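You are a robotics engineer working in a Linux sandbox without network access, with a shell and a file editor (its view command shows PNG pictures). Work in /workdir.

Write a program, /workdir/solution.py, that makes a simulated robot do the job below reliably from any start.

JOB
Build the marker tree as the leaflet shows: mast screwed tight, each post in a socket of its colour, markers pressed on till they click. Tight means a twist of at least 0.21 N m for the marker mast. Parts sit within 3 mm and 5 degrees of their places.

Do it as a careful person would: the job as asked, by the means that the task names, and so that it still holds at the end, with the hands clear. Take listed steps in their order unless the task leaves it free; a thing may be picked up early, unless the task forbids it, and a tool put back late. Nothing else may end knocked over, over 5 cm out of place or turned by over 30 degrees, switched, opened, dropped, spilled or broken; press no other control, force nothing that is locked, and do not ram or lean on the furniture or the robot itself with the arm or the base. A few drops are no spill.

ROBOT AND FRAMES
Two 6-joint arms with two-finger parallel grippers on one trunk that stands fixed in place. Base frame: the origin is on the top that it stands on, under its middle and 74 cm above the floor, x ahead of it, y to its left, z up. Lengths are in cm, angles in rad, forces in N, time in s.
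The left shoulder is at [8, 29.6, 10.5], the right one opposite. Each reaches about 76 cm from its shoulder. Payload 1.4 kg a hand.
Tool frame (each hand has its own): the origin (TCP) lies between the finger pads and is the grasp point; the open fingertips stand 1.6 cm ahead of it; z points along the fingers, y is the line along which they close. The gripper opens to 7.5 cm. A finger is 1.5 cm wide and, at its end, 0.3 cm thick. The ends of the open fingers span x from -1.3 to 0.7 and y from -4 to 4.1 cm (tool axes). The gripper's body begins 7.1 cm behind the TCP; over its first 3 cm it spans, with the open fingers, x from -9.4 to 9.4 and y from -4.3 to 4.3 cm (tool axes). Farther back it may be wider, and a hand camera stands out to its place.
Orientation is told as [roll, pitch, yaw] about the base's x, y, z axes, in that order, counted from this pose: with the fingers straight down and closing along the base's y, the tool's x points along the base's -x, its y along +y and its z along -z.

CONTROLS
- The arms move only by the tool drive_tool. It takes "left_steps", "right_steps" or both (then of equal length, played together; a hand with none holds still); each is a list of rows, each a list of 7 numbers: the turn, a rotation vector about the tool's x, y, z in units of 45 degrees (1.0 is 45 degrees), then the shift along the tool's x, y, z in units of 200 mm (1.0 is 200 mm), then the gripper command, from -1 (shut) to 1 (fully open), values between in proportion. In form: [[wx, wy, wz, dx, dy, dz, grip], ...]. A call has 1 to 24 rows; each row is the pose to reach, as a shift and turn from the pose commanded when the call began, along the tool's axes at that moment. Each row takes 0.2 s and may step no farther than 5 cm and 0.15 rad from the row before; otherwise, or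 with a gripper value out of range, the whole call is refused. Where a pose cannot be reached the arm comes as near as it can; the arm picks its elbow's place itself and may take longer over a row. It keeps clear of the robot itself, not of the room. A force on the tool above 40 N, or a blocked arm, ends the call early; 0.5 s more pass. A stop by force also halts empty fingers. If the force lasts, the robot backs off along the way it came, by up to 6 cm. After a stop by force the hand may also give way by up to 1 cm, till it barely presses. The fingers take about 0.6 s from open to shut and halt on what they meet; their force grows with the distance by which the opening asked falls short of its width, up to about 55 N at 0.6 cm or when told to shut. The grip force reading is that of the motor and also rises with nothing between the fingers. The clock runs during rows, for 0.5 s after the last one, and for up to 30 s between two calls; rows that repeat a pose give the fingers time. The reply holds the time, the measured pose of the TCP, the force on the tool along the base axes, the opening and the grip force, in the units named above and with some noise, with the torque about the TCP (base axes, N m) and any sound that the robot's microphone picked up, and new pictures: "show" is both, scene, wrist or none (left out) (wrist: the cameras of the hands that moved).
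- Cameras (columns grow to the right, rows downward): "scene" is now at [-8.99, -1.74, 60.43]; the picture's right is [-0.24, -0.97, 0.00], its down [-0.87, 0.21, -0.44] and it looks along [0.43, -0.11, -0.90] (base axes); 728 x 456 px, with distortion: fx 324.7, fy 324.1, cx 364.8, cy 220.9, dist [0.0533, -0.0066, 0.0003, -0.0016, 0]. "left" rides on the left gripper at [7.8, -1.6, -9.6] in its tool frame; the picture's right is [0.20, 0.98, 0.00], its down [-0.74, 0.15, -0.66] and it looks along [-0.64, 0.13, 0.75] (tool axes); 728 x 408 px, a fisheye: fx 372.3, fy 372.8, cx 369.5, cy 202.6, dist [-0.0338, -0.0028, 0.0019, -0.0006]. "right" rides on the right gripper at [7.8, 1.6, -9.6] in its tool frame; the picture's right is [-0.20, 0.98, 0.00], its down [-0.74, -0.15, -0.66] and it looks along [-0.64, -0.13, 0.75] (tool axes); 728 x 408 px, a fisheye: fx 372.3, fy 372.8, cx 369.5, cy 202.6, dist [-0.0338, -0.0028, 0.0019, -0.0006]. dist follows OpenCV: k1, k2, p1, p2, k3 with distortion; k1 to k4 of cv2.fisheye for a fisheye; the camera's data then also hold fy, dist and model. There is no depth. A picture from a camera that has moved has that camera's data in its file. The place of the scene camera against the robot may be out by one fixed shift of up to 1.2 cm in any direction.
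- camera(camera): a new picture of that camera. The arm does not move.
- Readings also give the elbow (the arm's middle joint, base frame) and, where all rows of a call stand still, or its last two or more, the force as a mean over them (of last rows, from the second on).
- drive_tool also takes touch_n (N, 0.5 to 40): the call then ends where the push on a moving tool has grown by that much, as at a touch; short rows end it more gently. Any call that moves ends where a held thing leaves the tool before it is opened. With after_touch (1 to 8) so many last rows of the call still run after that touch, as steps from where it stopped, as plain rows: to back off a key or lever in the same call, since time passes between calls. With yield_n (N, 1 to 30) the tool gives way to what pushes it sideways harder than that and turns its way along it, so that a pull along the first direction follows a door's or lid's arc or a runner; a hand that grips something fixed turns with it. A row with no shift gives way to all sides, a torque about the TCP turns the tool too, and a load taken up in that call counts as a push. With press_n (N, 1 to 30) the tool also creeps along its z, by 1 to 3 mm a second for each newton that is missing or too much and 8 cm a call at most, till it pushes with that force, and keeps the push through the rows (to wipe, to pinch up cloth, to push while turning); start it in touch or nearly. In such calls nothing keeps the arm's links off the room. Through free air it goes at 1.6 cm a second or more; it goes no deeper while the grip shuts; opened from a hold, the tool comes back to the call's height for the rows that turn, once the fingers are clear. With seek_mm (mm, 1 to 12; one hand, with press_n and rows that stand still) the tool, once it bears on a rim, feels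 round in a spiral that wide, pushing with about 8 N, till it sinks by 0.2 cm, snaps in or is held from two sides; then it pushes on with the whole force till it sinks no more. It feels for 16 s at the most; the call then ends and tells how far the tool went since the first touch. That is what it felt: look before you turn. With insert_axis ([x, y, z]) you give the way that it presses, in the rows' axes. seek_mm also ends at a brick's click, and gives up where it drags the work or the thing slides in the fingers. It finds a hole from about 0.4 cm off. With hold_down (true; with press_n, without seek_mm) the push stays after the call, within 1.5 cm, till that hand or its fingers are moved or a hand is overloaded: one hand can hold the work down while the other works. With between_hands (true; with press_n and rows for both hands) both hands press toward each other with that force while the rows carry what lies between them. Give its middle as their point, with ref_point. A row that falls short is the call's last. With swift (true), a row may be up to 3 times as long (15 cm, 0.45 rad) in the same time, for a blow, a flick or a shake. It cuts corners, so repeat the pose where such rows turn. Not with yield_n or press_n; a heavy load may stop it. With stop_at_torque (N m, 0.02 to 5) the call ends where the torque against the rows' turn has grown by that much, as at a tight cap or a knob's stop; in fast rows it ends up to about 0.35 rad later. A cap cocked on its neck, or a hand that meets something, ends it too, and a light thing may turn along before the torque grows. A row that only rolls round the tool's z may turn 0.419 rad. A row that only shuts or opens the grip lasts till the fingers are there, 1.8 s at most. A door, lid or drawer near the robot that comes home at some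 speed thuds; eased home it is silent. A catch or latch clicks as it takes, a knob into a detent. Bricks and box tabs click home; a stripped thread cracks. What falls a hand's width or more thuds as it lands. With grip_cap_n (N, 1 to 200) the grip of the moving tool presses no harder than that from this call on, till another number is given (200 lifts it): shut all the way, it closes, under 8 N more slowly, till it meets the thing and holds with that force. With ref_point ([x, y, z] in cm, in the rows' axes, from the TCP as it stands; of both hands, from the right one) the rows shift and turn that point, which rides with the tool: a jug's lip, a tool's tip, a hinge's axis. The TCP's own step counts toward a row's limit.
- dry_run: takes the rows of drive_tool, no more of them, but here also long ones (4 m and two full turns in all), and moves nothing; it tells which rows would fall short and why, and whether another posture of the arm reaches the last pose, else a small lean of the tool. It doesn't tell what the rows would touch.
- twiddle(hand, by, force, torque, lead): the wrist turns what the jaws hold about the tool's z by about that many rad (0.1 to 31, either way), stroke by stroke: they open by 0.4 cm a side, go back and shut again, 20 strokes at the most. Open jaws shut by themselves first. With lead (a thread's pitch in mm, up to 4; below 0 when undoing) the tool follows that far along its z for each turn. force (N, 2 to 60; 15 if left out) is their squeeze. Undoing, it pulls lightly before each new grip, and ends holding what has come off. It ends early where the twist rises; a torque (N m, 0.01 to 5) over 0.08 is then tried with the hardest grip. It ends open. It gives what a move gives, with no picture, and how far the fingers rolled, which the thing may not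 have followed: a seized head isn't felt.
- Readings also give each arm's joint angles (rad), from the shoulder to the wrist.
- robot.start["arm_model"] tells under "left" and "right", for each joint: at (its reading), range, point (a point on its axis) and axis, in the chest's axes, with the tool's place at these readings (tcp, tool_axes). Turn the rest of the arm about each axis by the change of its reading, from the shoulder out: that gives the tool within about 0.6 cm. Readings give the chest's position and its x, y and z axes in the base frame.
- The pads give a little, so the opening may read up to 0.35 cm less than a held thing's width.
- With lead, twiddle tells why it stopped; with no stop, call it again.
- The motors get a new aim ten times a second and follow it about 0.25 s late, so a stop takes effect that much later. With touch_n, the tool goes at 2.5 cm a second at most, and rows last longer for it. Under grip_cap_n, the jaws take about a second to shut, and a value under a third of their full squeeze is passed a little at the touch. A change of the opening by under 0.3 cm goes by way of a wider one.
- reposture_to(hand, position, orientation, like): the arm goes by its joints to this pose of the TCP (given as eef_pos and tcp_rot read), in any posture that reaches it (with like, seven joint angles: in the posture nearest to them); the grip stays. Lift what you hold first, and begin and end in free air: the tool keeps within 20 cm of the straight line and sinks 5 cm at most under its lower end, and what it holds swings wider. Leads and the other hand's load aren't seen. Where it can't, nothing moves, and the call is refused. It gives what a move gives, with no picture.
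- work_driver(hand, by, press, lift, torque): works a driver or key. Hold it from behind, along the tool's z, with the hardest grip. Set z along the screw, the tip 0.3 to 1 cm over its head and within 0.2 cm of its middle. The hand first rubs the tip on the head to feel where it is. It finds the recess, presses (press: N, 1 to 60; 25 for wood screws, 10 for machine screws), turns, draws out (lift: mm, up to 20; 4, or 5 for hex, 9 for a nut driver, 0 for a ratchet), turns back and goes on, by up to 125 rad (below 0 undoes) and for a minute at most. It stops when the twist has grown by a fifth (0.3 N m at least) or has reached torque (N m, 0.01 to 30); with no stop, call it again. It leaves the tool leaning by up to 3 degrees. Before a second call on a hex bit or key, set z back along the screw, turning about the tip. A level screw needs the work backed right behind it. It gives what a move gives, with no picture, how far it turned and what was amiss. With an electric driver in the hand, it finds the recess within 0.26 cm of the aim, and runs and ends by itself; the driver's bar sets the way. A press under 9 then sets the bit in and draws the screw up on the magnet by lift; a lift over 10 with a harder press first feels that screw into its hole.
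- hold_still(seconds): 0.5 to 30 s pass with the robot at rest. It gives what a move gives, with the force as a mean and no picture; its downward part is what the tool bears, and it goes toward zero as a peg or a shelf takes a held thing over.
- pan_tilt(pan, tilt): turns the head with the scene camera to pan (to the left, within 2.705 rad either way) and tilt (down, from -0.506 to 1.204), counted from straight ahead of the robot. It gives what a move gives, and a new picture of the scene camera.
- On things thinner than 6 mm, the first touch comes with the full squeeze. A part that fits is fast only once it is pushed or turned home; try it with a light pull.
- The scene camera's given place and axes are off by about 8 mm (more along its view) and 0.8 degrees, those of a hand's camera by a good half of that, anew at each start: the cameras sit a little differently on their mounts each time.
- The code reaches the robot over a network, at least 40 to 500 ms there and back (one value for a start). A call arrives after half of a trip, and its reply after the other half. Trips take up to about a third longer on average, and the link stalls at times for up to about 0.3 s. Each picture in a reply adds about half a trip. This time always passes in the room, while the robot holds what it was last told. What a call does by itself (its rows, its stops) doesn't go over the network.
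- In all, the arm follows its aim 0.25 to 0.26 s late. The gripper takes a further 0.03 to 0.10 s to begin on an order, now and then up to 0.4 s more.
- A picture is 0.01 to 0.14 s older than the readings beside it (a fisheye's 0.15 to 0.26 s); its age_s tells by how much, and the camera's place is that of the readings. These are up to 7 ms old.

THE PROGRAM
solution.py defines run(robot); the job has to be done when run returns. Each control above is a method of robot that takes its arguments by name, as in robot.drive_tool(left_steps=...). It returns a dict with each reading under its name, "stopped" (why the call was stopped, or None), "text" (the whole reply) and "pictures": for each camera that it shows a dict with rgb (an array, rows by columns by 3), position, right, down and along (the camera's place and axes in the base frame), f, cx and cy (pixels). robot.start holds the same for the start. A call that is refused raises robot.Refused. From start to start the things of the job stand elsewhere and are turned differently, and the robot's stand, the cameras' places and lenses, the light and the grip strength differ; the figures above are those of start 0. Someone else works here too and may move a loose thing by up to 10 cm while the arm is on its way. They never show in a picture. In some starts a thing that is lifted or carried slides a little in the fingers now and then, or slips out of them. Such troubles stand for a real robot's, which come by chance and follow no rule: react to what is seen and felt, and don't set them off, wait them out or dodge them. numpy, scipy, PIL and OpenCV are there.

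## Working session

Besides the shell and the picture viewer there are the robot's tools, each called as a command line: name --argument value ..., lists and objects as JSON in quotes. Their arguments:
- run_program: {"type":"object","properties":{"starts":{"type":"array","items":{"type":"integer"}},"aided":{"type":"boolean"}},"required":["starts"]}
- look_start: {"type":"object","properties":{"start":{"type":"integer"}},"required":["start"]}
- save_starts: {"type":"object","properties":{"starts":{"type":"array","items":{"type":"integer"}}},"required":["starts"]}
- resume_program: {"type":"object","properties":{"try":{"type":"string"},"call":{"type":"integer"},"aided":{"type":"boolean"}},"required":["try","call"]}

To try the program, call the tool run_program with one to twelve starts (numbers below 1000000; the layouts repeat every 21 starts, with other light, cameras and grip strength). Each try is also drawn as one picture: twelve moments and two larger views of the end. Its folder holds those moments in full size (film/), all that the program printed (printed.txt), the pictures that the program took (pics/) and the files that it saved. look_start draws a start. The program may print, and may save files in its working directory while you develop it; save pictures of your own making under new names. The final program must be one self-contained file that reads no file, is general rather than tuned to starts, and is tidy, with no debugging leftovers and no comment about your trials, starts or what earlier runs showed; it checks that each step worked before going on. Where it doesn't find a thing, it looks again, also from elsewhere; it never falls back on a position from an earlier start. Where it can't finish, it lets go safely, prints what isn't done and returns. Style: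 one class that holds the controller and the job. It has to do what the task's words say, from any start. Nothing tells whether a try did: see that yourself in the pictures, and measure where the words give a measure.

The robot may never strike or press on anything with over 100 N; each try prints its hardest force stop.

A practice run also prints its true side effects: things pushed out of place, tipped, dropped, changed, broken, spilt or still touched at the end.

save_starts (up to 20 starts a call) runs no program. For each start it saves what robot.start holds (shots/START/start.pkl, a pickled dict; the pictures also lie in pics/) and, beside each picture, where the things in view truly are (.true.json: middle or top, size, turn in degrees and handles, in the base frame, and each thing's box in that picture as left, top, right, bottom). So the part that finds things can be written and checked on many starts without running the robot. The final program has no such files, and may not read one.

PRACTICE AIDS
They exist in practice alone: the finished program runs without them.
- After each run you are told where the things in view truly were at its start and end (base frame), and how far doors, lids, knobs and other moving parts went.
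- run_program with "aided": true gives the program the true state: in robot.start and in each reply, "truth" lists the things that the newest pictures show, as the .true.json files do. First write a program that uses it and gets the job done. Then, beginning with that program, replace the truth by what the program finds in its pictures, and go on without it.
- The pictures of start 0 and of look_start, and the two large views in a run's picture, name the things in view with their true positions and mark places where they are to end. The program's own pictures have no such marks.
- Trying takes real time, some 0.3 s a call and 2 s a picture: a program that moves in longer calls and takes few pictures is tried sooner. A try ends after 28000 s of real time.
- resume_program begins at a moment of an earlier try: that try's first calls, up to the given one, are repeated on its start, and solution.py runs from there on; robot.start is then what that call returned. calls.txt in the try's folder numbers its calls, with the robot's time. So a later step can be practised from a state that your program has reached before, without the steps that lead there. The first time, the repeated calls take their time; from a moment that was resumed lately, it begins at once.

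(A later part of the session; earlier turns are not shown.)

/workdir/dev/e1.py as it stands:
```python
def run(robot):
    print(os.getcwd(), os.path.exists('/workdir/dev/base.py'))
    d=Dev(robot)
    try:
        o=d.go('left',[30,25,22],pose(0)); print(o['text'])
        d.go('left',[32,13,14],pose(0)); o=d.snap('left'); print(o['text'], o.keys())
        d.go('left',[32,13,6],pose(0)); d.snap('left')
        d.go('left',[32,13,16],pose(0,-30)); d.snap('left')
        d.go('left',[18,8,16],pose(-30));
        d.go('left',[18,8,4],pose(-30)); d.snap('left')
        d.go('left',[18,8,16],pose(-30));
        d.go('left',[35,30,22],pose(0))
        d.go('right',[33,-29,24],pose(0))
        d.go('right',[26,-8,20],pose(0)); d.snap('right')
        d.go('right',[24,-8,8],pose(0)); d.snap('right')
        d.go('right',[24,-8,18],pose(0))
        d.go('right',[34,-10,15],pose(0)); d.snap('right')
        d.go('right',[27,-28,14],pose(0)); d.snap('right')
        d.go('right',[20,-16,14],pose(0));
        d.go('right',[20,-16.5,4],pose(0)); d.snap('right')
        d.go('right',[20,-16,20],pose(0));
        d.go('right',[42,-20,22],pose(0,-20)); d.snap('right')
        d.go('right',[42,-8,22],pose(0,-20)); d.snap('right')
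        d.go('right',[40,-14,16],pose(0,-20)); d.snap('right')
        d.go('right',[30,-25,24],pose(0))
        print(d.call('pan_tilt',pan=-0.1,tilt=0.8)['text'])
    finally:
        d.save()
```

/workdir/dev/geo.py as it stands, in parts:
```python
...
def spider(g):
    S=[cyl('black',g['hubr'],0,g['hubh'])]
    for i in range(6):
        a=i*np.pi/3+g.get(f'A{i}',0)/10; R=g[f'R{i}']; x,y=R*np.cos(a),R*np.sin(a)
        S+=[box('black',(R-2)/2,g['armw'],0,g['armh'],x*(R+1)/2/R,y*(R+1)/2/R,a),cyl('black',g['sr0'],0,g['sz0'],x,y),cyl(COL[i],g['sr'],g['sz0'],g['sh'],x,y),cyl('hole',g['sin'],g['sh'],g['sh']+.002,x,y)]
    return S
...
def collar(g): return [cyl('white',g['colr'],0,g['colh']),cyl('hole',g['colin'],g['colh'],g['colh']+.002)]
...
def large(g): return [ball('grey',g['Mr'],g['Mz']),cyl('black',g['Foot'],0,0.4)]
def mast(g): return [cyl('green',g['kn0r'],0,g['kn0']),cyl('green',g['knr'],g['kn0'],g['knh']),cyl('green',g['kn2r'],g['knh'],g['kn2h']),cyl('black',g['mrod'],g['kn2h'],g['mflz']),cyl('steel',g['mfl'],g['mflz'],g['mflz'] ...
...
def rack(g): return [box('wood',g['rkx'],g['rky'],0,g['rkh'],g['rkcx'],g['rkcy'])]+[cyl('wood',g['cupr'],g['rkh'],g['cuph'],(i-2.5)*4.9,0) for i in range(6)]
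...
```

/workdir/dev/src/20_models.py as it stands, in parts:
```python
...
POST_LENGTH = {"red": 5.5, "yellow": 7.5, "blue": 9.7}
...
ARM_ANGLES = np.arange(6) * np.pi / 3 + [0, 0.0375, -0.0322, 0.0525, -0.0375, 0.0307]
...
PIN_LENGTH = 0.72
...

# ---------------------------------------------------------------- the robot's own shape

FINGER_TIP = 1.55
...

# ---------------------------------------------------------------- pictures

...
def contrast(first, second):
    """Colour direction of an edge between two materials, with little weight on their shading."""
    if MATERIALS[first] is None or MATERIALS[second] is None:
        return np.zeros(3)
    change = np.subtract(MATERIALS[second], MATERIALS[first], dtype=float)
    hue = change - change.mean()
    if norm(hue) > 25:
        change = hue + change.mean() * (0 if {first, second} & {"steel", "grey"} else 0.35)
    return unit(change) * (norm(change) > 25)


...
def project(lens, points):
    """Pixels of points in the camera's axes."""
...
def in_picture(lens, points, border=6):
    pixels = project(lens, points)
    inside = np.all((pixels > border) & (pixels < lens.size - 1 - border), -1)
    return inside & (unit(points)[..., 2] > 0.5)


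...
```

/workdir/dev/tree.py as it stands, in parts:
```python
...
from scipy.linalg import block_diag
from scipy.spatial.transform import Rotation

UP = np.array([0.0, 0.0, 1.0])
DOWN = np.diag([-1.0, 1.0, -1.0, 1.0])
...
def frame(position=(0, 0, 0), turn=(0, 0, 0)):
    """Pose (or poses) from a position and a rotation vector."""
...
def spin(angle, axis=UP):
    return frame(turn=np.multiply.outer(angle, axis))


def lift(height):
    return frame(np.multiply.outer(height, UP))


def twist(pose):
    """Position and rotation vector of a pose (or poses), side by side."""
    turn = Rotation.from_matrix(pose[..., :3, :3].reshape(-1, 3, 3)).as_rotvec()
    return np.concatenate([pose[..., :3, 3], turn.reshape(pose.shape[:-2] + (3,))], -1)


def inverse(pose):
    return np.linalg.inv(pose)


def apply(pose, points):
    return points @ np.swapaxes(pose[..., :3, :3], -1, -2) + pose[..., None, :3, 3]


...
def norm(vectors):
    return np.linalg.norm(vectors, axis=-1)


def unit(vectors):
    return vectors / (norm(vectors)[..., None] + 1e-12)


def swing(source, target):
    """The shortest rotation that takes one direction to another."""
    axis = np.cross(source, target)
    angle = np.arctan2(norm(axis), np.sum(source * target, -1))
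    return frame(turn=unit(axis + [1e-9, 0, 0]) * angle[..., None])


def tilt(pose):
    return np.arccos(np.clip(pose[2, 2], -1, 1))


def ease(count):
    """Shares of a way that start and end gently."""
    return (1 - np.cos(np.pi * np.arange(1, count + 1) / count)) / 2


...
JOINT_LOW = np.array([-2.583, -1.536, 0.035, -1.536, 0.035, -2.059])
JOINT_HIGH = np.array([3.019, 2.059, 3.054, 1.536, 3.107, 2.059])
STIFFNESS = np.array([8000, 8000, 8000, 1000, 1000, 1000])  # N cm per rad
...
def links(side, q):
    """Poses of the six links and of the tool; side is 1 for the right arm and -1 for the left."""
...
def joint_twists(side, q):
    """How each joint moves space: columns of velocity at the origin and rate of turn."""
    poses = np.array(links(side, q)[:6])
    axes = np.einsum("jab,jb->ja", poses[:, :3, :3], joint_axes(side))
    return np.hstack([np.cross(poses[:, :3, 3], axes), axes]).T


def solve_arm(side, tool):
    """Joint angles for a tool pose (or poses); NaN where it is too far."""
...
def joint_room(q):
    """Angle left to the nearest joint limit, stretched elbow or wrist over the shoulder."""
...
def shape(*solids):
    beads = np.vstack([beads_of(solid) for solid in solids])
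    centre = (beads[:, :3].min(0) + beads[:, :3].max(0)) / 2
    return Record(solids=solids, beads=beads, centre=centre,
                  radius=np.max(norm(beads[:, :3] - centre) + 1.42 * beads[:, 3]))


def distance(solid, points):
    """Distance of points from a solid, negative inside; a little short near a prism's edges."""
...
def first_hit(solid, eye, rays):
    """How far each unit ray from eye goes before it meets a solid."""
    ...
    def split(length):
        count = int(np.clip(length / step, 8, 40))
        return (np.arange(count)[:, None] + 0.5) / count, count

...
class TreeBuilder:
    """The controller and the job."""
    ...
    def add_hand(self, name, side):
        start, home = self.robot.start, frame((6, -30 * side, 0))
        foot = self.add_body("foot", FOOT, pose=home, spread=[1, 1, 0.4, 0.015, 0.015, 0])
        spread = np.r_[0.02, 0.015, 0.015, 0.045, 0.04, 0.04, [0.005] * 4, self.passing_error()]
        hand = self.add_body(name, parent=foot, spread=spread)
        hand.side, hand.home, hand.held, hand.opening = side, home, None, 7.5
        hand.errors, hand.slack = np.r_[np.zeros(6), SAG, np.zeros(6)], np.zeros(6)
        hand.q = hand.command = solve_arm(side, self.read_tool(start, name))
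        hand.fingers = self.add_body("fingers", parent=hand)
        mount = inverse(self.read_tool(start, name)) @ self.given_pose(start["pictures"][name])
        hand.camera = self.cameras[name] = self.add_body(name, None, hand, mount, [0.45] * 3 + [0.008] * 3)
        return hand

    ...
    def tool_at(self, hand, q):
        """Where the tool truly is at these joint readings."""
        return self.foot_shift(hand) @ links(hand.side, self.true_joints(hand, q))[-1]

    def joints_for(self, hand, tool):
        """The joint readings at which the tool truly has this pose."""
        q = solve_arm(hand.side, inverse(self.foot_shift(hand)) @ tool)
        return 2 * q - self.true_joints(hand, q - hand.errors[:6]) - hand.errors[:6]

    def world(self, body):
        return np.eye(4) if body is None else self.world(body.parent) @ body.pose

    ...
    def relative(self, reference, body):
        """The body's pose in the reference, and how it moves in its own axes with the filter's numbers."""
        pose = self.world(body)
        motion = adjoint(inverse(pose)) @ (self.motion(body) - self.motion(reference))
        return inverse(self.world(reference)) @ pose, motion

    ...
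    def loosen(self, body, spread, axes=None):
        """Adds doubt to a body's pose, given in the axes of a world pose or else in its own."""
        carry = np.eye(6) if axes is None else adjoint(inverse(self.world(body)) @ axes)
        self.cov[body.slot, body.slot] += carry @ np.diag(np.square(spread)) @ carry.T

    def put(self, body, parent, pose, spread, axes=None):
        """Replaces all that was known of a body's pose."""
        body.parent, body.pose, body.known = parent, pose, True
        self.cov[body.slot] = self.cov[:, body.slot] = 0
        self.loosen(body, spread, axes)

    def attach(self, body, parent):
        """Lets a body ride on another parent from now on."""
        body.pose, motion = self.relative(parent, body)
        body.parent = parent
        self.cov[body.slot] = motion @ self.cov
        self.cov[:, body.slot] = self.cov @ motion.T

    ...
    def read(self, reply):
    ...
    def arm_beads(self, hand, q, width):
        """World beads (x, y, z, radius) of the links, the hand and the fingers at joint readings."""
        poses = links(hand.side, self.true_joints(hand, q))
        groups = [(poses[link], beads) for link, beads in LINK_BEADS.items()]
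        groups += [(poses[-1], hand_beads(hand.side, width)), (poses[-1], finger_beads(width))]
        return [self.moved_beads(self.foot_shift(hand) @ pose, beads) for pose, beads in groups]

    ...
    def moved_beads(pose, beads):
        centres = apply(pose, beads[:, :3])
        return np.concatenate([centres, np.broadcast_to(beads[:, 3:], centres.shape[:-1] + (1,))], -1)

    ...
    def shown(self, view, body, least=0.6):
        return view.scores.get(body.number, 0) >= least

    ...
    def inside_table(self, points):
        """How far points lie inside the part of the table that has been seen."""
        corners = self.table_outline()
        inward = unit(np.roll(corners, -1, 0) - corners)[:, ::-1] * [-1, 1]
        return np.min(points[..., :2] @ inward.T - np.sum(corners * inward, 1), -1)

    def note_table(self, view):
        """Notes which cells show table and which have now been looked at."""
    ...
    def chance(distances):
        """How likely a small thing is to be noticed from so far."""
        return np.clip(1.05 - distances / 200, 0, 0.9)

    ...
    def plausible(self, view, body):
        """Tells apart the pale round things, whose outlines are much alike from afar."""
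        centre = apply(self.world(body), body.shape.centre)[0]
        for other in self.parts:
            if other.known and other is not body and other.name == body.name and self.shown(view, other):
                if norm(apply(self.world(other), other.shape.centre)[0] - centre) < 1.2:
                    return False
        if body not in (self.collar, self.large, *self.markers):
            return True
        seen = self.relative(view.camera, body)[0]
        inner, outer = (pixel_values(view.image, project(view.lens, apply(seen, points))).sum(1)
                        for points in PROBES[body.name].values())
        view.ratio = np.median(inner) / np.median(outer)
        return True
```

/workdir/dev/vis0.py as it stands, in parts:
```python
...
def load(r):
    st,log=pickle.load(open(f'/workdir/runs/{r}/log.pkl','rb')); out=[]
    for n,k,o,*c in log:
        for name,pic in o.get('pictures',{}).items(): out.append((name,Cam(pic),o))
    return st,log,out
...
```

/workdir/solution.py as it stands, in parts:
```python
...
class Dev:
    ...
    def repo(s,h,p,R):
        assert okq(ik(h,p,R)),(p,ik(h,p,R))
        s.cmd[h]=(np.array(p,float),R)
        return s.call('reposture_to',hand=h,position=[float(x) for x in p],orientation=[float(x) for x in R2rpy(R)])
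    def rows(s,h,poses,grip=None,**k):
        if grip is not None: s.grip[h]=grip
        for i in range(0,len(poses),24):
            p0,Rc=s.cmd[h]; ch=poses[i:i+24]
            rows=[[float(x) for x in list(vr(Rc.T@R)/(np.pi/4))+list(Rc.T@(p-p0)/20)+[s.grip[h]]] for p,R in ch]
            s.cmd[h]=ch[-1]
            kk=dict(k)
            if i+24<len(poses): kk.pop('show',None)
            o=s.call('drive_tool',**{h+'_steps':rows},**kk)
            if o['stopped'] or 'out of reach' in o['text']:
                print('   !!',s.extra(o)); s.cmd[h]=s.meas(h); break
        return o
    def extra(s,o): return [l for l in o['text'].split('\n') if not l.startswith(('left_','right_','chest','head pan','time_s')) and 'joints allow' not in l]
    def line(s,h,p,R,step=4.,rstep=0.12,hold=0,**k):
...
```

```bash
cd /workdir/dev; python - <<'E'
s=open('src/20_models.py').read()
s=s.replace('{"steel", "grey"} else','{"steel", "grey", "white"} else')
s=s.replace('''# ---------------------------------------------------------------- the robot's own shape
''','''# How each part is held and mounted: width between the pads, heights on its axis at which it may be held,
# the lowest height that a fingertip may reach, how far it slides onto its seat, and the push that seats it.
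HANDLING = {
    "spider": Record(width=1.16, heights=[0.5], lowest=0.15, travel=2.85, push=6),
    "collar": Record(width=2.99, heights=[0.55], lowest=0.17, travel=1.72, push=4),
    "mast": Record(width=0.71, heights=[6.2], lowest=2.7, travel=0.85, push=4),
    **{colour + " post": Record(width=1.23, heights=[3.15], lowest=1.85, travel=1.43, push=14) for colour in POST_LENGTH},
    "small marker": Record(width=1.91, heights=[1.075], lowest=0.25, travel=PIN_LENGTH, push=18),
    "large marker": Record(width=2.79, heights=[1.556], lowest=0.25, travel=PIN_LENGTH, push=18),
}
LEANS = np.radians([-25, -12, 0, 12, 22, 30, 37, 44])
YAWS = np.radians(np.arange(0, 360, 15))

# ---------------------------------------------------------------- the robot's own shape
''')
open('src/20_models.py','w').write(s)
s=open('src/40_find.py').read()
s=s.replace('''        view.ratio = np.median(inner) / np.median(outer)
        return True
''','''        if body is self.collar:
            return np.median(inner) > 1.3 * np.median(outer)
        return np.median(inner) > np.median(outer) * 0.95 and self.shown(view, body, 0.7)
''')
open('src/40_find.py','w').write(s)
E
cat > src/50_move.py <<'E'
    # ------------------------------------------------------------ keeping clear

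    def gaps(self, hand, q, width, touch=(), load=None):
        """Free distance of each bead of the arm and of its load, at each posture. The fingers may touch some things."""
        _, upper, lower, wrist, palm, fingers = self.arm_beads(hand, q, width)
        groups = [upper, lower, wrist, palm, fingers]
        if load is not None:
            groups.append(self.moved_beads(self.tool_at(hand, q) @ load.pose, load.shape.beads))
        group = np.repeat(np.arange(len(groups)), [g.shape[1] for g in groups])
        beads = np.concatenate(groups, 1)
        points, radii = beads[..., :3], beads[..., 3] + np.array([0.5, 0.5, 0.4, 0.2, 0, 0])[group]
        gaps = points[..., 2] - radii - np.where(group > 0, self.floor, 0) + 0.3 * (group == 4)
        if self.wall is not None:
            gaps = np.minimum(gaps, self.wall.offset - points @ self.wall.normal - radii)
        other = self.hands[hand is self.hands[0]]
        own = self.arm_beads(hand, q, width)[0]
        shoulder = np.concatenate([own, upper], 1)
        outer = group >= 3
        between = norm(points[:, outer, None] - shoulder[:, None, :, :3]) - shoulder[:, None, :, 3]
        gaps[:, outer] = np.minimum(gaps[:, outer], between.min(2) - radii[:, outer])
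        gaps, points, radii = gaps.ravel(), points.reshape(-1, 3), radii.ravel()
        group = np.tile(group, len(q))
        theirs = np.vstack(self.arm_beads(other, other.q, other.width)[:5])
        gaps = np.minimum(gaps, (cdist(points, theirs[:, :3]) - theirs[:, 3]).min(1) - radii - 1)
        things = [b for b in self.bodies if b.shape is not None and b.known and b is not load and b.parent is not hand]
        poses = [self.world(body) for body in things]
        ranges = cdist([apply(pose, body.shape.centre)[0] for body, pose in zip(things, poses)], points) - radii
        for body, pose, away in zip(things, poses, ranges):
            near = away < body.shape.radius + 4
            if body in touch:
                near &= group != 4
            elif body is hand.parent:
                near &= group > 1
            near = np.flatnonzero(near)
            if len(near):
                local = apply(inverse(pose), points[near])
                nearest = np.min([distance(solid, local) for solid in body.shape.solids], 0)
                gaps[near] = np.minimum(gaps[near], nearest - radii[near] - 1.5 * (body is self.leaflet))
        return gaps.reshape(len(q), -1)

    def rate(self, hand, tools, width, touch=()):
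        """Cost of having the tool pass through each row of poses; infinite where it can't."""
        q = self.joints_for(hand, tools)
        room = joint_room(q).min(1)
        cost = np.full(len(q), np.inf)
        good = np.flatnonzero(room > 0.03)
        if len(good):
            gaps = self.gaps(hand, q[good].reshape(-1, 6), width, touch).reshape(len(good), -1)
            crowding = np.sort(np.exp(-np.maximum(gaps, 0) / 0.5), 1)[:, -20:].sum(1) / 5
            twisting = 0.15 * (q[good, 0, 5] ** 2 + 3 * (q[good, 0, 4] - np.pi / 2) ** 2)
            cost[good] = np.where(gaps.min(1) > 0.15, crowding + twisting + 3 * np.exp(-room[good] / 0.08), np.inf)
        return cost

    def route(self, hand, goal):
        """Postures through which straight joint moves lead freely to a goal, or None."""
        ends = np.array([hand.q, goal])
        tips = self.tool_at(hand, ends)[:, :3, 3]
        tight = self.gaps(hand, ends, hand.width, load=hand.held).min(1)

        def free(first, last, steps):
            q = np.linspace(first, last, steps, axis=1).reshape(-1, 6)
            away = cdist(self.tool_at(hand, q)[:, :3, 3], tips)
            margin = np.minimum((tight - 0.1 + 0.2 * away).min(1), 2.0)
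            good = (self.gaps(hand, q, hand.width, load=hand.held).min(1) > margin) & (joint_room(q) > min(0, joint_room(ends).min()))
            return good.reshape(-1, steps).all(1)

        def passable(postures):
            return all(free(a[None], b[None], 3 + int(self.span(a, b))).all() for a, b in zip(postures, postures[1:]))

        if passable(ends):
            return [goal]
        for scatter in (0.15, 0.3, 0.5, 0.7, 0.4, 0.9):
            shares = self.random.choice([0, 0, 0.25, 0.5, 0.75, 1, 1], (400, 1))
            vias = hand.q + shares * (goal - hand.q) + self.random.normal(size=(400, 6)) * scatter * [0.5, 1, 1, 1, 0.5, 1]
            vias = vias[joint_room(vias) > 0.03]
            vias = vias[free(vias, vias, 1)][:120]
            if len(vias) == 0:
                continue
            firsts, lasts = (vias[free(np.broadcast_to(end, vias.shape), vias, 10)] for end in ends)
            lengths = self.span(hand.q, firsts)[:, None] + self.span(firsts[:, None], lasts) + self.span(lasts, goal)
            for index in np.argsort(lengths, axis=None)[:40]:
                first, last = firsts[index // len(lasts)], lasts[index % len(lasts)]
                postures = [first, goal] if (first == last).all() else [first, last, goal]
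                if passable([hand.q] + postures):
                    return postures
        return None

    @staticmethod
    def span(first, last):
        """Roughly how far the hand's parts move between two postures."""
        return norm((last - first) * [45, 45, 35, 24, 17, 12])

    # ------------------------------------------------------------ moving

    def play(self, hand, postures, **options):
        """Commands a posture for each row. Raises RuntimeError if the arm is stopped."""
        for first in range(0, len(postures), 24):
            rows = np.asarray(postures[first:first + 24])
            steps = twist(inverse(links(hand.side, hand.command)[-1]) @ links(hand.side, rows)[-1])
            grip = np.full((len(rows), 1), np.clip(hand.opening / 3.75 - 1, -1, 1))
            steps = np.hstack([steps[:, 3:] / (np.pi / 4), steps[:, :3] / 20, grip])
            try:
                reply = self.call("drive_tool", **{hand.name + "_steps": steps.tolist()}, **options)
            except self.robot.Refused as refusal:
                raise RuntimeError(f"a move was refused: {refusal}") from refusal
            hand.command = rows[-1]
            if reply["stopped"] or "out of reach" in reply["text"]:
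                hand.command, hand.synced = hand.q, False
                raise RuntimeError(f"the {hand.name} arm stopped short: {reply['stopped'] or 'out of reach'}")

    def sync(self, hand):
        """Makes the commanded pose known again, by commanding the pose that the arm has."""
        tool = links(hand.side, hand.q)[-1]
        orientation = Rotation.from_matrix((tool @ DOWN)[:3, :3]).as_euler("xyz")
        hand.command, hand.trim = hand.q, np.zeros(6)
        try:
            self.call("reposture_to", hand=hand.name, position=tool[:3, 3].tolist(), orientation=orientation.tolist())
            hand.synced = True
        except self.robot.Refused:
            hand.synced = False

    def paced(self, hand, first, last, speed):
        """Rows for a straight joint move that starts and ends gently."""
        tools = links(hand.side, np.linspace(first, last, 21))[-1]
        steps = twist(inverse(tools[:-1]) @ tools[1:])
        rows = 20 * np.pi / 2 * max(norm(steps[:, :3]).max() / speed, norm(steps[:, 3:]).max() / 0.135)
        return first + ease(int(rows) + 2)[:, None] * (last - first)

    def travel(self, hand, goal):
        """Takes the arm to a posture by a free way."""
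        if not hand.synced:
            self.sync(hand)
        postures = self.route(hand, goal)
        if postures is None:
            raise RuntimeError(f"no free way for the {hand.name} arm")
        stops = [hand.command] + postures
        hand.trim = np.zeros(6)
        self.play(hand, np.vstack([self.paced(hand, a, b, 4.2) for a, b in zip(stops, stops[1:])] + [goal]))

    def pushing(self, hand, q, force):
        """What to add to a posture's command so that the soft joints push the tool with a force."""
        point = links(hand.side, q)[-1][:3, 3]
        return joint_twists(hand.side, q).T @ np.r_[force, np.cross(point, force)] / STIFFNESS

    def slide(self, hand, tool, speed=0.8, push=0.0, shake=0.0):
        """Moves the tool on a straight line, ending with a push downward or with a fading shake
        that frees the joints from their friction."""
        start = self.world(hand)
        way = twist(inverse(start) @ tool)
        shares = ease(int(max(norm(way[:3]) / speed, norm(way[3:]) / 0.08, abs(push) / 3)) + 2)[:, None]
        q = self.joints_for(hand, start @ frame(shares * way[:3], shares * way[3:]))
        if joint_room(q).min() < -0.03:
            raise RuntimeError(f"the {hand.name} arm can't reach there")
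        extra = hand.trim + self.pushing(hand, q[-1], -push * UP)
        rows = q + (1 - shares) * (hand.command - hand.q) + shares * extra
        waves = np.array([1, 1, -1, -1] * 3) * np.linspace(1, 0, 12) if shake else np.zeros(1)
        rows = np.vstack([rows, rows[-1] + shake * np.outer(waves, [0.7, 1, -1, 1, 1, 1])])
        self.play(hand, np.clip(rows, JOINT_LOW + 0.005, JOINT_HIGH - 0.005))

    def settle(self, hand, tool, within=0.04, point=np.zeros(3)):
        """Brings the tool to a pose in free air until a point that rides with it is within some distance."""
        for attempt in range(5):
            self.slide(hand, tool, shake=0.008)
            miss = apply(self.world(hand), point)[0] - apply(tool, point)[0]
            if norm(miss * [1, 1, 0.4]) < within:
                break
            hand.trim = hand.trim + 0.6 * np.clip(self.joints_for(hand, tool) - hand.q, -0.02, 0.02)
        return miss

    def set_opening(self, hand, opening):
        if opening != hand.opening:
            hand.opening = opening
            self.play(hand, [hand.command] * 2)

E
cat > src/60_survey.py <<'E'
    # ------------------------------------------------------------ looking around

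    def look(self, hand, wanted=()):
        return self.see(self.picture(hand.name), wanted)

    def missing(self):
        order = [self.rack, self.base, self.spider, self.leaflet, self.block, self.mast, self.collar, self.large]
        return [body for body in order + self.markers if not body.known]

    def look_over(self, view):
        """Takes in a picture of the table at large."""
        self.see(view)
        self.note_table(view)
        for body in self.missing():
            if not any(other.name == body.name and not other.known for other in self.bodies[:body.number]):
                self.find(view, body)
        if self.rack.known:
            normal = self.world(self.rack)[:3, 1]
            self.wall = Record(normal=normal, offset=np.max(self.cells[self.on_table] @ normal) - 1)
        return view

    def pan(self, pan, tilt_down):
        return self.view_of("scene", self.call("pan_tilt", pan=pan, tilt=tilt_down)["pictures"]["scene"])

    def folded(self, hand, heading):
        """A posture with the hand drawn in, above all that stands on the table."""
        tool = frame((6, -30 * hand.side, 0), (0, 0, heading)) @ frame((24, 0, 20), (0, -0.25, 0)) @ DOWN
        return solve_arm(hand.side, tool)

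    def park(self, hand):
        """Folds the arm and turns it away from the middle, as far as there is room."""
        postures = np.array([self.folded(hand, -hand.side * heading) for heading in np.arange(1.2, -0.7, -0.2)])
        room = self.gaps(hand, postures, 7.5, load=hand.held).min(1)
        goal = postures[np.argmax(np.minimum(room, 2.5))]
        if self.span(hand.q, goal) > 3:
            self.travel(hand, goal)

    def clear_way_for(self, hand):
        self.park(self.hands[hand is self.hands[0]])

    def viewpoints(self, hand, count=500):
        """Random postures that are well clear of everything, and the camera's pose at each."""
        draw = self.random.uniform
        heading, reach = draw(-2.2, 2.6, count) * hand.side, draw(16, 52, count)
        places = np.c_[6 + reach * np.cos(heading), reach * np.sin(heading) - 30 * hand.side, draw(14, 24, count)]
        tools = frame(places) @ spin(heading) @ frame(turn=draw([-0.5, -0.7, 0], [0.5, 0.2, 0], (count, 3)))
        q = self.joints_for(hand, tools @ spin(draw(-1.9, 1.9, count)) @ DOWN)
        q = q[joint_room(q) > 0.06]
        beads = np.concatenate(self.arm_beads(hand, q, 7.5)[3:5], 1)
        home = norm(beads[..., :2] - hand.home[:2, 3]) < 32
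        q = q[((self.inside_table(beads) > 2) | home).all(1) & (self.gaps(hand, q, 7.5).min(1) > 2.5)]
        return q, self.tool_at(hand, q) @ hand.camera.pose

    def best_view(self, hands, points, weights, tried):
        """The hand and posture from which the most weight of points should be seen."""
        best = 0, None, None
        for hand in hands:
            q, cameras = self.viewpoints(hand)
            if len(q) == 0:
                continue
            seen = apply(inverse(cameras), points)
            pixels = project(hand.camera.lens, seen)
            visible = in_picture(hand.camera.lens, seen, 25) & (pixels[..., 1] < 160 + 0.5 * abs(pixels[..., 0] - 365))
            visible &= norm(seen) < 2.5 * cameras[:, None, 2, 3]
            for index, eye in enumerate(cameras[:, :3, 3]):
                for body in (self.stand, *(h.parent for h in self.hands)):
                    back = inverse(self.world(body))
                    start, ends = apply(back, eye)[0], apply(back, points)
                    for solid in body.shape.solids:
                        visible[index] &= first_hit(solid, start, unit(ends - start)) > norm(ends - start) - 1
            merits = (visible * self.chance(norm(seen))) @ weights
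            for other, posture in tried:
                if other is hand:
                    merits *= 1 - 0.9 * np.exp(-norm((q - posture) * [0.7, 1, 1, 1.5, 1.5, 0.7]) ** 2)
            if merits.max() > best[0]:
                best = merits.max(), hand, q[merits.argmax()]
        return best[1:]

    def take_best_view(self, hands, points, weights, tried):
        hand, posture = self.best_view(hands, points, weights, tried)
        if hand is None:
            return None
        tried.append((hand, posture))
        try:
            self.travel(hand, posture)
        except RuntimeError:
            return None
        return self.picture(hand.name)

    def survey(self):
        """Finds everything on the table, and learns the errors of both arms from what their cameras see."""
        for name, picture in self.robot.start["pictures"].items():
            view = self.view_of(name, picture)
            if name != "scene":
                self.see(view)
        for hand in self.hands:
            self.sync(hand)
            self.play(hand, self.paced(hand, hand.command, self.folded(hand, hand.side * hand.q[0]), 3.5))
        for pan in (0.0, 0.6, -0.6):
            self.look_over(self.pan(pan, 1.1))
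        self.floor, tried = 11, []
        for hand in self.hands:
            self.clear_way_for(hand)
            marks = np.vstack([apply(self.world(body), body.shape.beads[::3, :3])
                               for body in (self.base, self.rack, self.spider) if body.known] or [self.cells[::20]])
            for _ in range(4):
                view = self.take_best_view([hand], marks, np.ones(len(marks)), tried)
                if view is not None:
                    self.look_over(view)
        for attempt in range(24):
            if all(body is self.block for body in self.missing()):
                break
            if attempt % 6 == 0:
                for hand in self.hands:
                    self.park(hand)
                for pan in (0.7, -0.7):
                    self.look_over(self.pan(pan, 1.1))
                continue
            near = cdist(self.cells, [hand.home[:3, 3] for hand in self.hands]).min(1)
            chosen = np.flatnonzero((self.inside_table(self.cells) > -4) & (near < 70))
            chosen = self.random.choice(chosen, 600, p=self.unseen[chosen] / self.unseen[chosen].sum())
            view = self.take_best_view(self.hands, self.cells[chosen], np.ones(len(chosen)), tried)
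            if view is not None:
                self.look_over(view)
        self.floor = 0 if self.mast.known and self.rack.known else 11

E
cat > src/70_job.py <<'E'
    # ------------------------------------------------------------ grasping

    def grips(self, part, leans=LEANS):
        """Tool poses in the part's axes, by way of holding and by turn about its axis, and the lean of each way."""
        how, ways = HANDLING[part.name], []
        for height in how.heights:
            for lean in leans:
                aside = np.clip(-0.2 + 0.8 * lean, -0.3, 0.25) if height - how.lowest < 0.6 else -0.2
                corner = max((0.64 - aside) * np.sin(lean), (-0.53 - aside) * np.sin(lean))
                depth = max(FINGER_TIP - (height - how.lowest - corner) / np.cos(lean), 0.2)
                ways.append(frame((0, 0, height), (0, -lean, 0)) @ DOWN @ frame((-aside, 0, -min(depth, 1.3))))
        ways, leans = np.array(ways), np.tile(leans, len(how.heights))
        if part is self.spider:
            holds = [spin(angle) @ frame((3.5, 0, 0), (0, 0, flip)) for angle in ARM_ANGLES for flip in (0, np.pi)]
            return (np.array(holds)[:, None] @ ways).reshape(-1, 1, 4, 4), np.tile(leans, len(holds))
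        return spin(YAWS) @ ways[:, None], leans

    def opening_for(self, part):
        return HANDLING[part.name].width + 1.5

    def rise_of(self, part):
        """How far a part is lifted straight up when it is picked."""
        return 3.0

    def rate_picks(self, hand, part, tools):
        steps = [tools, tools @ lift(-2.2), tools @ lift(-4.5), lift(self.rise_of(part)) @ tools]
        return self.rate(hand, np.stack(steps, -3).reshape(-1, 4, 4, 4), self.opening_for(part), [part]).reshape(tools.shape[:-2])

    def rate_places(self, hand, part, tools):
        rise = HANDLING[part.name].travel + 1.8
        steps = [tools, lift(rise / 2) @ tools, lift(rise) @ tools, tools @ lift(-3)]
        known, part.known = part.known, False
        cost = self.rate(hand, np.stack(steps, -3).reshape(-1, 4, 4, 4), self.opening_for(part))
        part.known = known
        return cost.reshape(tools.shape[:-2])

    def plan(self, part, seat, leans=LEANS):
        """The cheapest hand and grip that take a part from where it is to a seat: cost, hand, grip."""
        grips, leans = self.grips(part, leans)
        best = np.inf, None, None
        for hand in self.hands:
            picks = self.rate_picks(hand, part, self.world(part) @ grips)
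            cost = picks.min(1) + ((leans - 0.2) / 0.45) ** 2
            usable = np.isfinite(cost)
            if usable.any():
                cost[usable] += self.rate_places(hand, part, seat @ grips[usable]).min(1)
            if cost.min() < best[0]:
                best = cost.min(), hand, grips[cost.argmin(), picks[cost.argmin()].argmin()]
        return best

    def pick(self, hand, part, grip):
        """Takes a part with a grip given in its own axes, and lifts it."""
        how = HANDLING[part.name]
        self.clear_way_for(hand)
        self.set_opening(hand, self.opening_for(part))
        self.travel(hand, self.joints_for(hand, self.world(part) @ grip @ lift(-4.5)))
        self.loosen(part, [0.1, 0.1, 0, 0, 0, 0], frame(self.world(part)[:3, 3]))
        if not self.shown(self.look(hand), part):
            raise RuntimeError(f"the {part.name} isn't where it was")
        self.slide(hand, self.world(part) @ grip @ lift(-1.0))
        self.settle(hand, self.world(part) @ grip @ lift(-0.4), 0.1)
        if not self.shown(self.look(hand), part, 0.5):
            raise RuntimeError(f"the {part.name} isn't between the fingers")
        self.settle(hand, self.world(part) @ grip, 0.08)
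        self.set_opening(hand, 0)
        if abs(hand.width - how.width + 0.1) > 0.35:
            raise RuntimeError(f"the fingers closed to {hand.width} cm on the {part.name}")
        self.attach(part, hand)
        hand.held = part
        self.loosen(part, [0.04, 0.15, 0.02, 0.01, 0.01, 0.03 * (part is self.spider)], self.world(hand))
        self.slide(hand, lift(self.rise_of(part)) @ self.world(hand), 0.5)

    def release(self, hand, parent, pose, spread):
        part, hand.held = hand.held, None
        self.put(part, parent, pose, spread)
        self.set_opening(hand, self.opening_for(part))
        self.slide(hand, self.world(hand) @ lift(-3))

    # ------------------------------------------------------------ mounting

    def tool_over(self, hand, parent, pose, gap):
        """The tool pose that holds the hand's part straight over its seat."""
        part, seat = hand.held, self.world(parent) @ pose @ lift(gap)
        if part is not self.spider:
            now = self.world(part)
            seat[:3, :3] = (swing(now[:3, 2], seat[:3, 2]) @ now)[:3, :3]
        return seat @ inverse(part.pose)

    def offset(self, part, parent, pose):
        """Where a part is in the axes of its seat."""
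        return inverse(self.world(parent) @ pose) @ self.world(part)

    def carry(self, hand, parent, pose):
        part = hand.held
        turns = spin(np.zeros(1) if part is self.spider else YAWS)
        tools = self.world(parent) @ pose @ turns @ inverse(part.pose)
        cost = self.rate_places(hand, part, tools)
        if not np.isfinite(cost.min()):
            raise RuntimeError(f"no room to mount the {part.name}")
        self.travel(hand, self.joints_for(hand, lift(HANDLING[part.name].travel + 1.8) @ tools[cost.argmin()]))

    def check_load(self, hand):
        part = hand.held
        self.loosen(part, [0.03, 0.01, 0.03, 0.003, 0.01, 0.003], self.world(hand))
        view = self.look(hand)
        if not self.shown(view, part, 0.5):
            raise RuntimeError(f"the {part.name} isn't in the fingers as it was")

    def line_up(self, hand, parent, pose, gap):
        part = hand.held
        for attempt in range(4):
            self.settle(hand, self.tool_over(hand, parent, pose, gap), 0.03, part.pose[:3, 3])
            self.look(hand)
            if norm(self.offset(part, parent, pose)[:2, 3]) < 0.05:
                break

    def insert(self, hand, parent, pose):
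        part, how = hand.held, HANDLING[hand.held.name]
        self.check_load(hand)
        self.line_up(hand, parent, pose, how.travel + 0.3)
        self.slide(hand, self.tool_over(hand, parent, pose, how.travel - 0.4), 0.1)
        self.slide(hand, self.tool_over(hand, parent, pose, 0), 0.2)
        for share in (0.33, 0.66, 1):
            self.slide(hand, self.tool_over(hand, parent, pose, 0), 0.2, push=how.push * share)
        self.slide(hand, self.world(hand), 0.2)

    def mount(self, part, parent, pose):
        cost, hand, grip = self.plan(part, self.world(parent) @ pose, np.zeros(1) if part is self.mast else LEANS)
        if hand is None:
            raise RuntimeError(f"no way to take the {part.name} to its seat")
        self.pick(hand, part, grip)
        self.carry(hand, parent, pose)
        self.insert(hand, parent, pose)
        return hand

    def spider_seat(self):
        along = (inverse(self.world(self.base)) @ self.world(self.rack))[:2, 0]
        return frame((0, 0, 2.3), (0, 0, np.round(np.arctan2(along[1], along[0]) / (np.pi / 2)) * np.pi / 2))


def run(robot):
    TreeBuilder(robot).build()
E
python - <<'E'
s=open('/workdir/dev/src/10_geometry.py').read()
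s=s.replace("from scipy.spatial.transform","from scipy.spatial.distance import cdist\nfrom scipy.spatial.transform")
open('/workdir/dev/src/10_geometry.py','w').write(s)
s=open('/workdir/dev/src/30_core.py').read()
s=s.replace("        hand.errors, hand.slack =","        hand.trim, hand.synced = np.zeros(6), False\n        hand.errors, hand.slack =")
open('/workdir/dev/src/30_core.py','w').write(s)
E
cat > harness.py <<'E'


# ======================= dev harness =======================
import pickle as _pk, os as _os, time as _tm, traceback as _tb, functools as _ft
np.set_printoptions(precision=2, suppress=True, linewidth=200)
def _extra(o):
    return [l for l in o.get('text','').split('\n') if l and not l.startswith(('left_','right_','chest','head pan','time_s')) and 'joints allow' not in l]
class Dev(TreeBuilder):
    ncalls=0; now=0.; npic=0; depth=0; verbose=True
    def __getstate__(s):
        d=dict(s.__dict__); d.pop('robot',None); d['sounds']=''; return d
    def say(s,*a):
        open('trace.txt','a').write(f'[{s.ncalls} {s.now:.0f}s] '+'  '*s.depth+' '.join(str(x) for x in a)+'\n')
    def call(s,control,**k):
        o=super().call(control,**k); s.ncalls+=1; s.now=o.get('time_s',s.now); s.last=o.get('truth')
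        x=_extra(o)
        if (x and control not in('camera','pan_tilt')) or o.get('stopped'): s.say('TEXT',control,o.get('stopped'),x)
        return o
    def view_of(s,name,picture):
        v=super().view_of(name,picture); s.npic+=1; v.n=s.npic
        _os.makedirs('v',exist_ok=True); p=dict(picture); p['rgb']=cv2.imencode('.jpg',picture['rgb'],[cv2.IMWRITE_JPEG_QUALITY,97,cv2.IMWRITE_JPEG_SAMPLING_FACTOR,cv2.IMWRITE_JPEG_SAMPLING_FACTOR_444])[1]
        d=s.__getstate__(); d['cov']=s.cov
        _pk.dump((d,name,p),open(f'v/{s.npic}.pkl','wb')); return v
    def see(s,view,*a):
        v=super().see(view,*a)
        s.say(f'pic {view.n} {view.camera.name}',' '.join(f"{s.tag(s.bodies[i])}:{int(x*99)}" for i,x in view.scores.items())); return v
    def find(s,view,body):
        r=super().find(view,body)
        if r: s.say('found',s.tag(body),s.world(body)[:3,3],f'{view.scores[body.number]:.2f} tilt {np.degrees(tilt(s.world(body))):.0f}')
        return r
    def tag(s,b): return ''.join(w[0] for w in b.name.split())+str(b.number) if ' ' in b.name else b.name[:4]
    def fmt(s,x):
        if isinstance(x,Record): return s.tag(x) if hasattr(x,'number') else '.'
        if isinstance(x,np.ndarray) and x.shape==(4,4): return str(x[:3,3])
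        if isinstance(x,np.ndarray) and x.size>6: return '..'
        if isinstance(x,(tuple,list)): return '('+','.join(s.fmt(y) for y in x[:4])+')'
        return f'{x:.2f}' if isinstance(x,float) else str(x)
    def checkpoint(s,name):
        _pk.dump(s.__getstate__(),open(f'ck_{name}.pkl','wb')); s.say('CHECKPOINT',name,'call',s.ncalls); print('checkpoint',name,'call',s.ncalls)
    def slide(s,hand,tool,*a,**k):
        super().slide(hand,tool,*a,**k); T=s.world(hand); x=''
        if hand.held is not None and getattr(s,'seat',None): o=s.offset(hand.held,*s.seat); x=f'off {o[:3,3]} tilt {np.degrees(tilt(o)):.1f}'
        s.say('slide',k or '','miss',T[:3,3]-tool[:3,3],'F',hand.force,'w',hand.width,x)
    def carry(s,hand,parent,pose):
        s.seat=(parent,pose); return super().carry(hand,parent,pose)
    def release(s,*a,**k):
        s.seat=None; return super().release(*a,**k)
    def look(s,hand,*a):
        v=super().look(hand,*a)
        if hand.held is not None:
            x=''
            if getattr(s,'seat',None):
                o=s.offset(hand.held,*s.seat); J=s.relative(s.seat[0],hand.held)[1]; x=f'off {o[:3,3]} tilt {np.degrees(tilt(o)):.1f} sd {np.sqrt(np.diag(J@s.cov@J.T))[:3]}'
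            s.say('  held',hand.held.pose[:3,3],hand.held.pose[:3,2],x)
        return v
def _traced(name):
    f=getattr(Dev,name)
    def g(s,*a,**k):
        s.say(name,*[s.fmt(x) for x in a]); s.depth+=1; t=_tm.process_time()
        try:
            r=f(s,*a,**k)
            if r is not None: s.say('->',s.fmt(r),f'cpu {_tm.process_time()-t:.1f}')
            return r
        except RuntimeError as e:
            if not hasattr(e,'said'): s.say('RAISE',e); e.said=1
            raise
        finally: s.depth-=1
    setattr(Dev,name,g)
for _n in 'survey travel park plan pick carry insert line_up release mount sync search relay screw verify recover seat_check put_down'.split():
    if hasattr(Dev,_n): _traced(_n)
def restore(robot,path):
    d=Dev.__new__(Dev); d.__dict__.update(_pk.load(open(path,'rb'))); d.robot=robot; d.depth=0; d.read(robot.start); return d
E
cat > x1.py <<'E'
def run(robot):
    d=Dev(robot)
    try:
        d.survey(); d.checkpoint('survey')
        seat=d.spider_seat(); h=d.mount(d.spider,d.base,seat); d.release(h,d.base,seat,[.05,.05,.1,.02,.02,.03]); d.look(h); d.say('spider',twist(d.spider.pose)); d.checkpoint('spider')
        seat=lift(3.42); h=d.mount(d.collar,d.base,seat); d.release(h,d.base,seat,[.05,.05,.1,.01,.01,0]); d.look(h); d.say('collar',twist(d.collar.pose)); d.checkpoint('collar')
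        seat=lift(4.29); h=d.mount(d.mast,d.base,seat); d.checkpoint('mast')
    except Exception: d.say(_tb.format_exc()); print(_tb.format_exc())
E
cat > mk.sh <<'E'
#!/bin/bash
cd /workdir/dev; cat src/*.py > tree.py
if [ -n "$1" ]; then cat tree.py harness.py $1 > ../solution.py; fi
E
./mk.sh x1.py; python -c "import tree"
```

```text
(no output)
```

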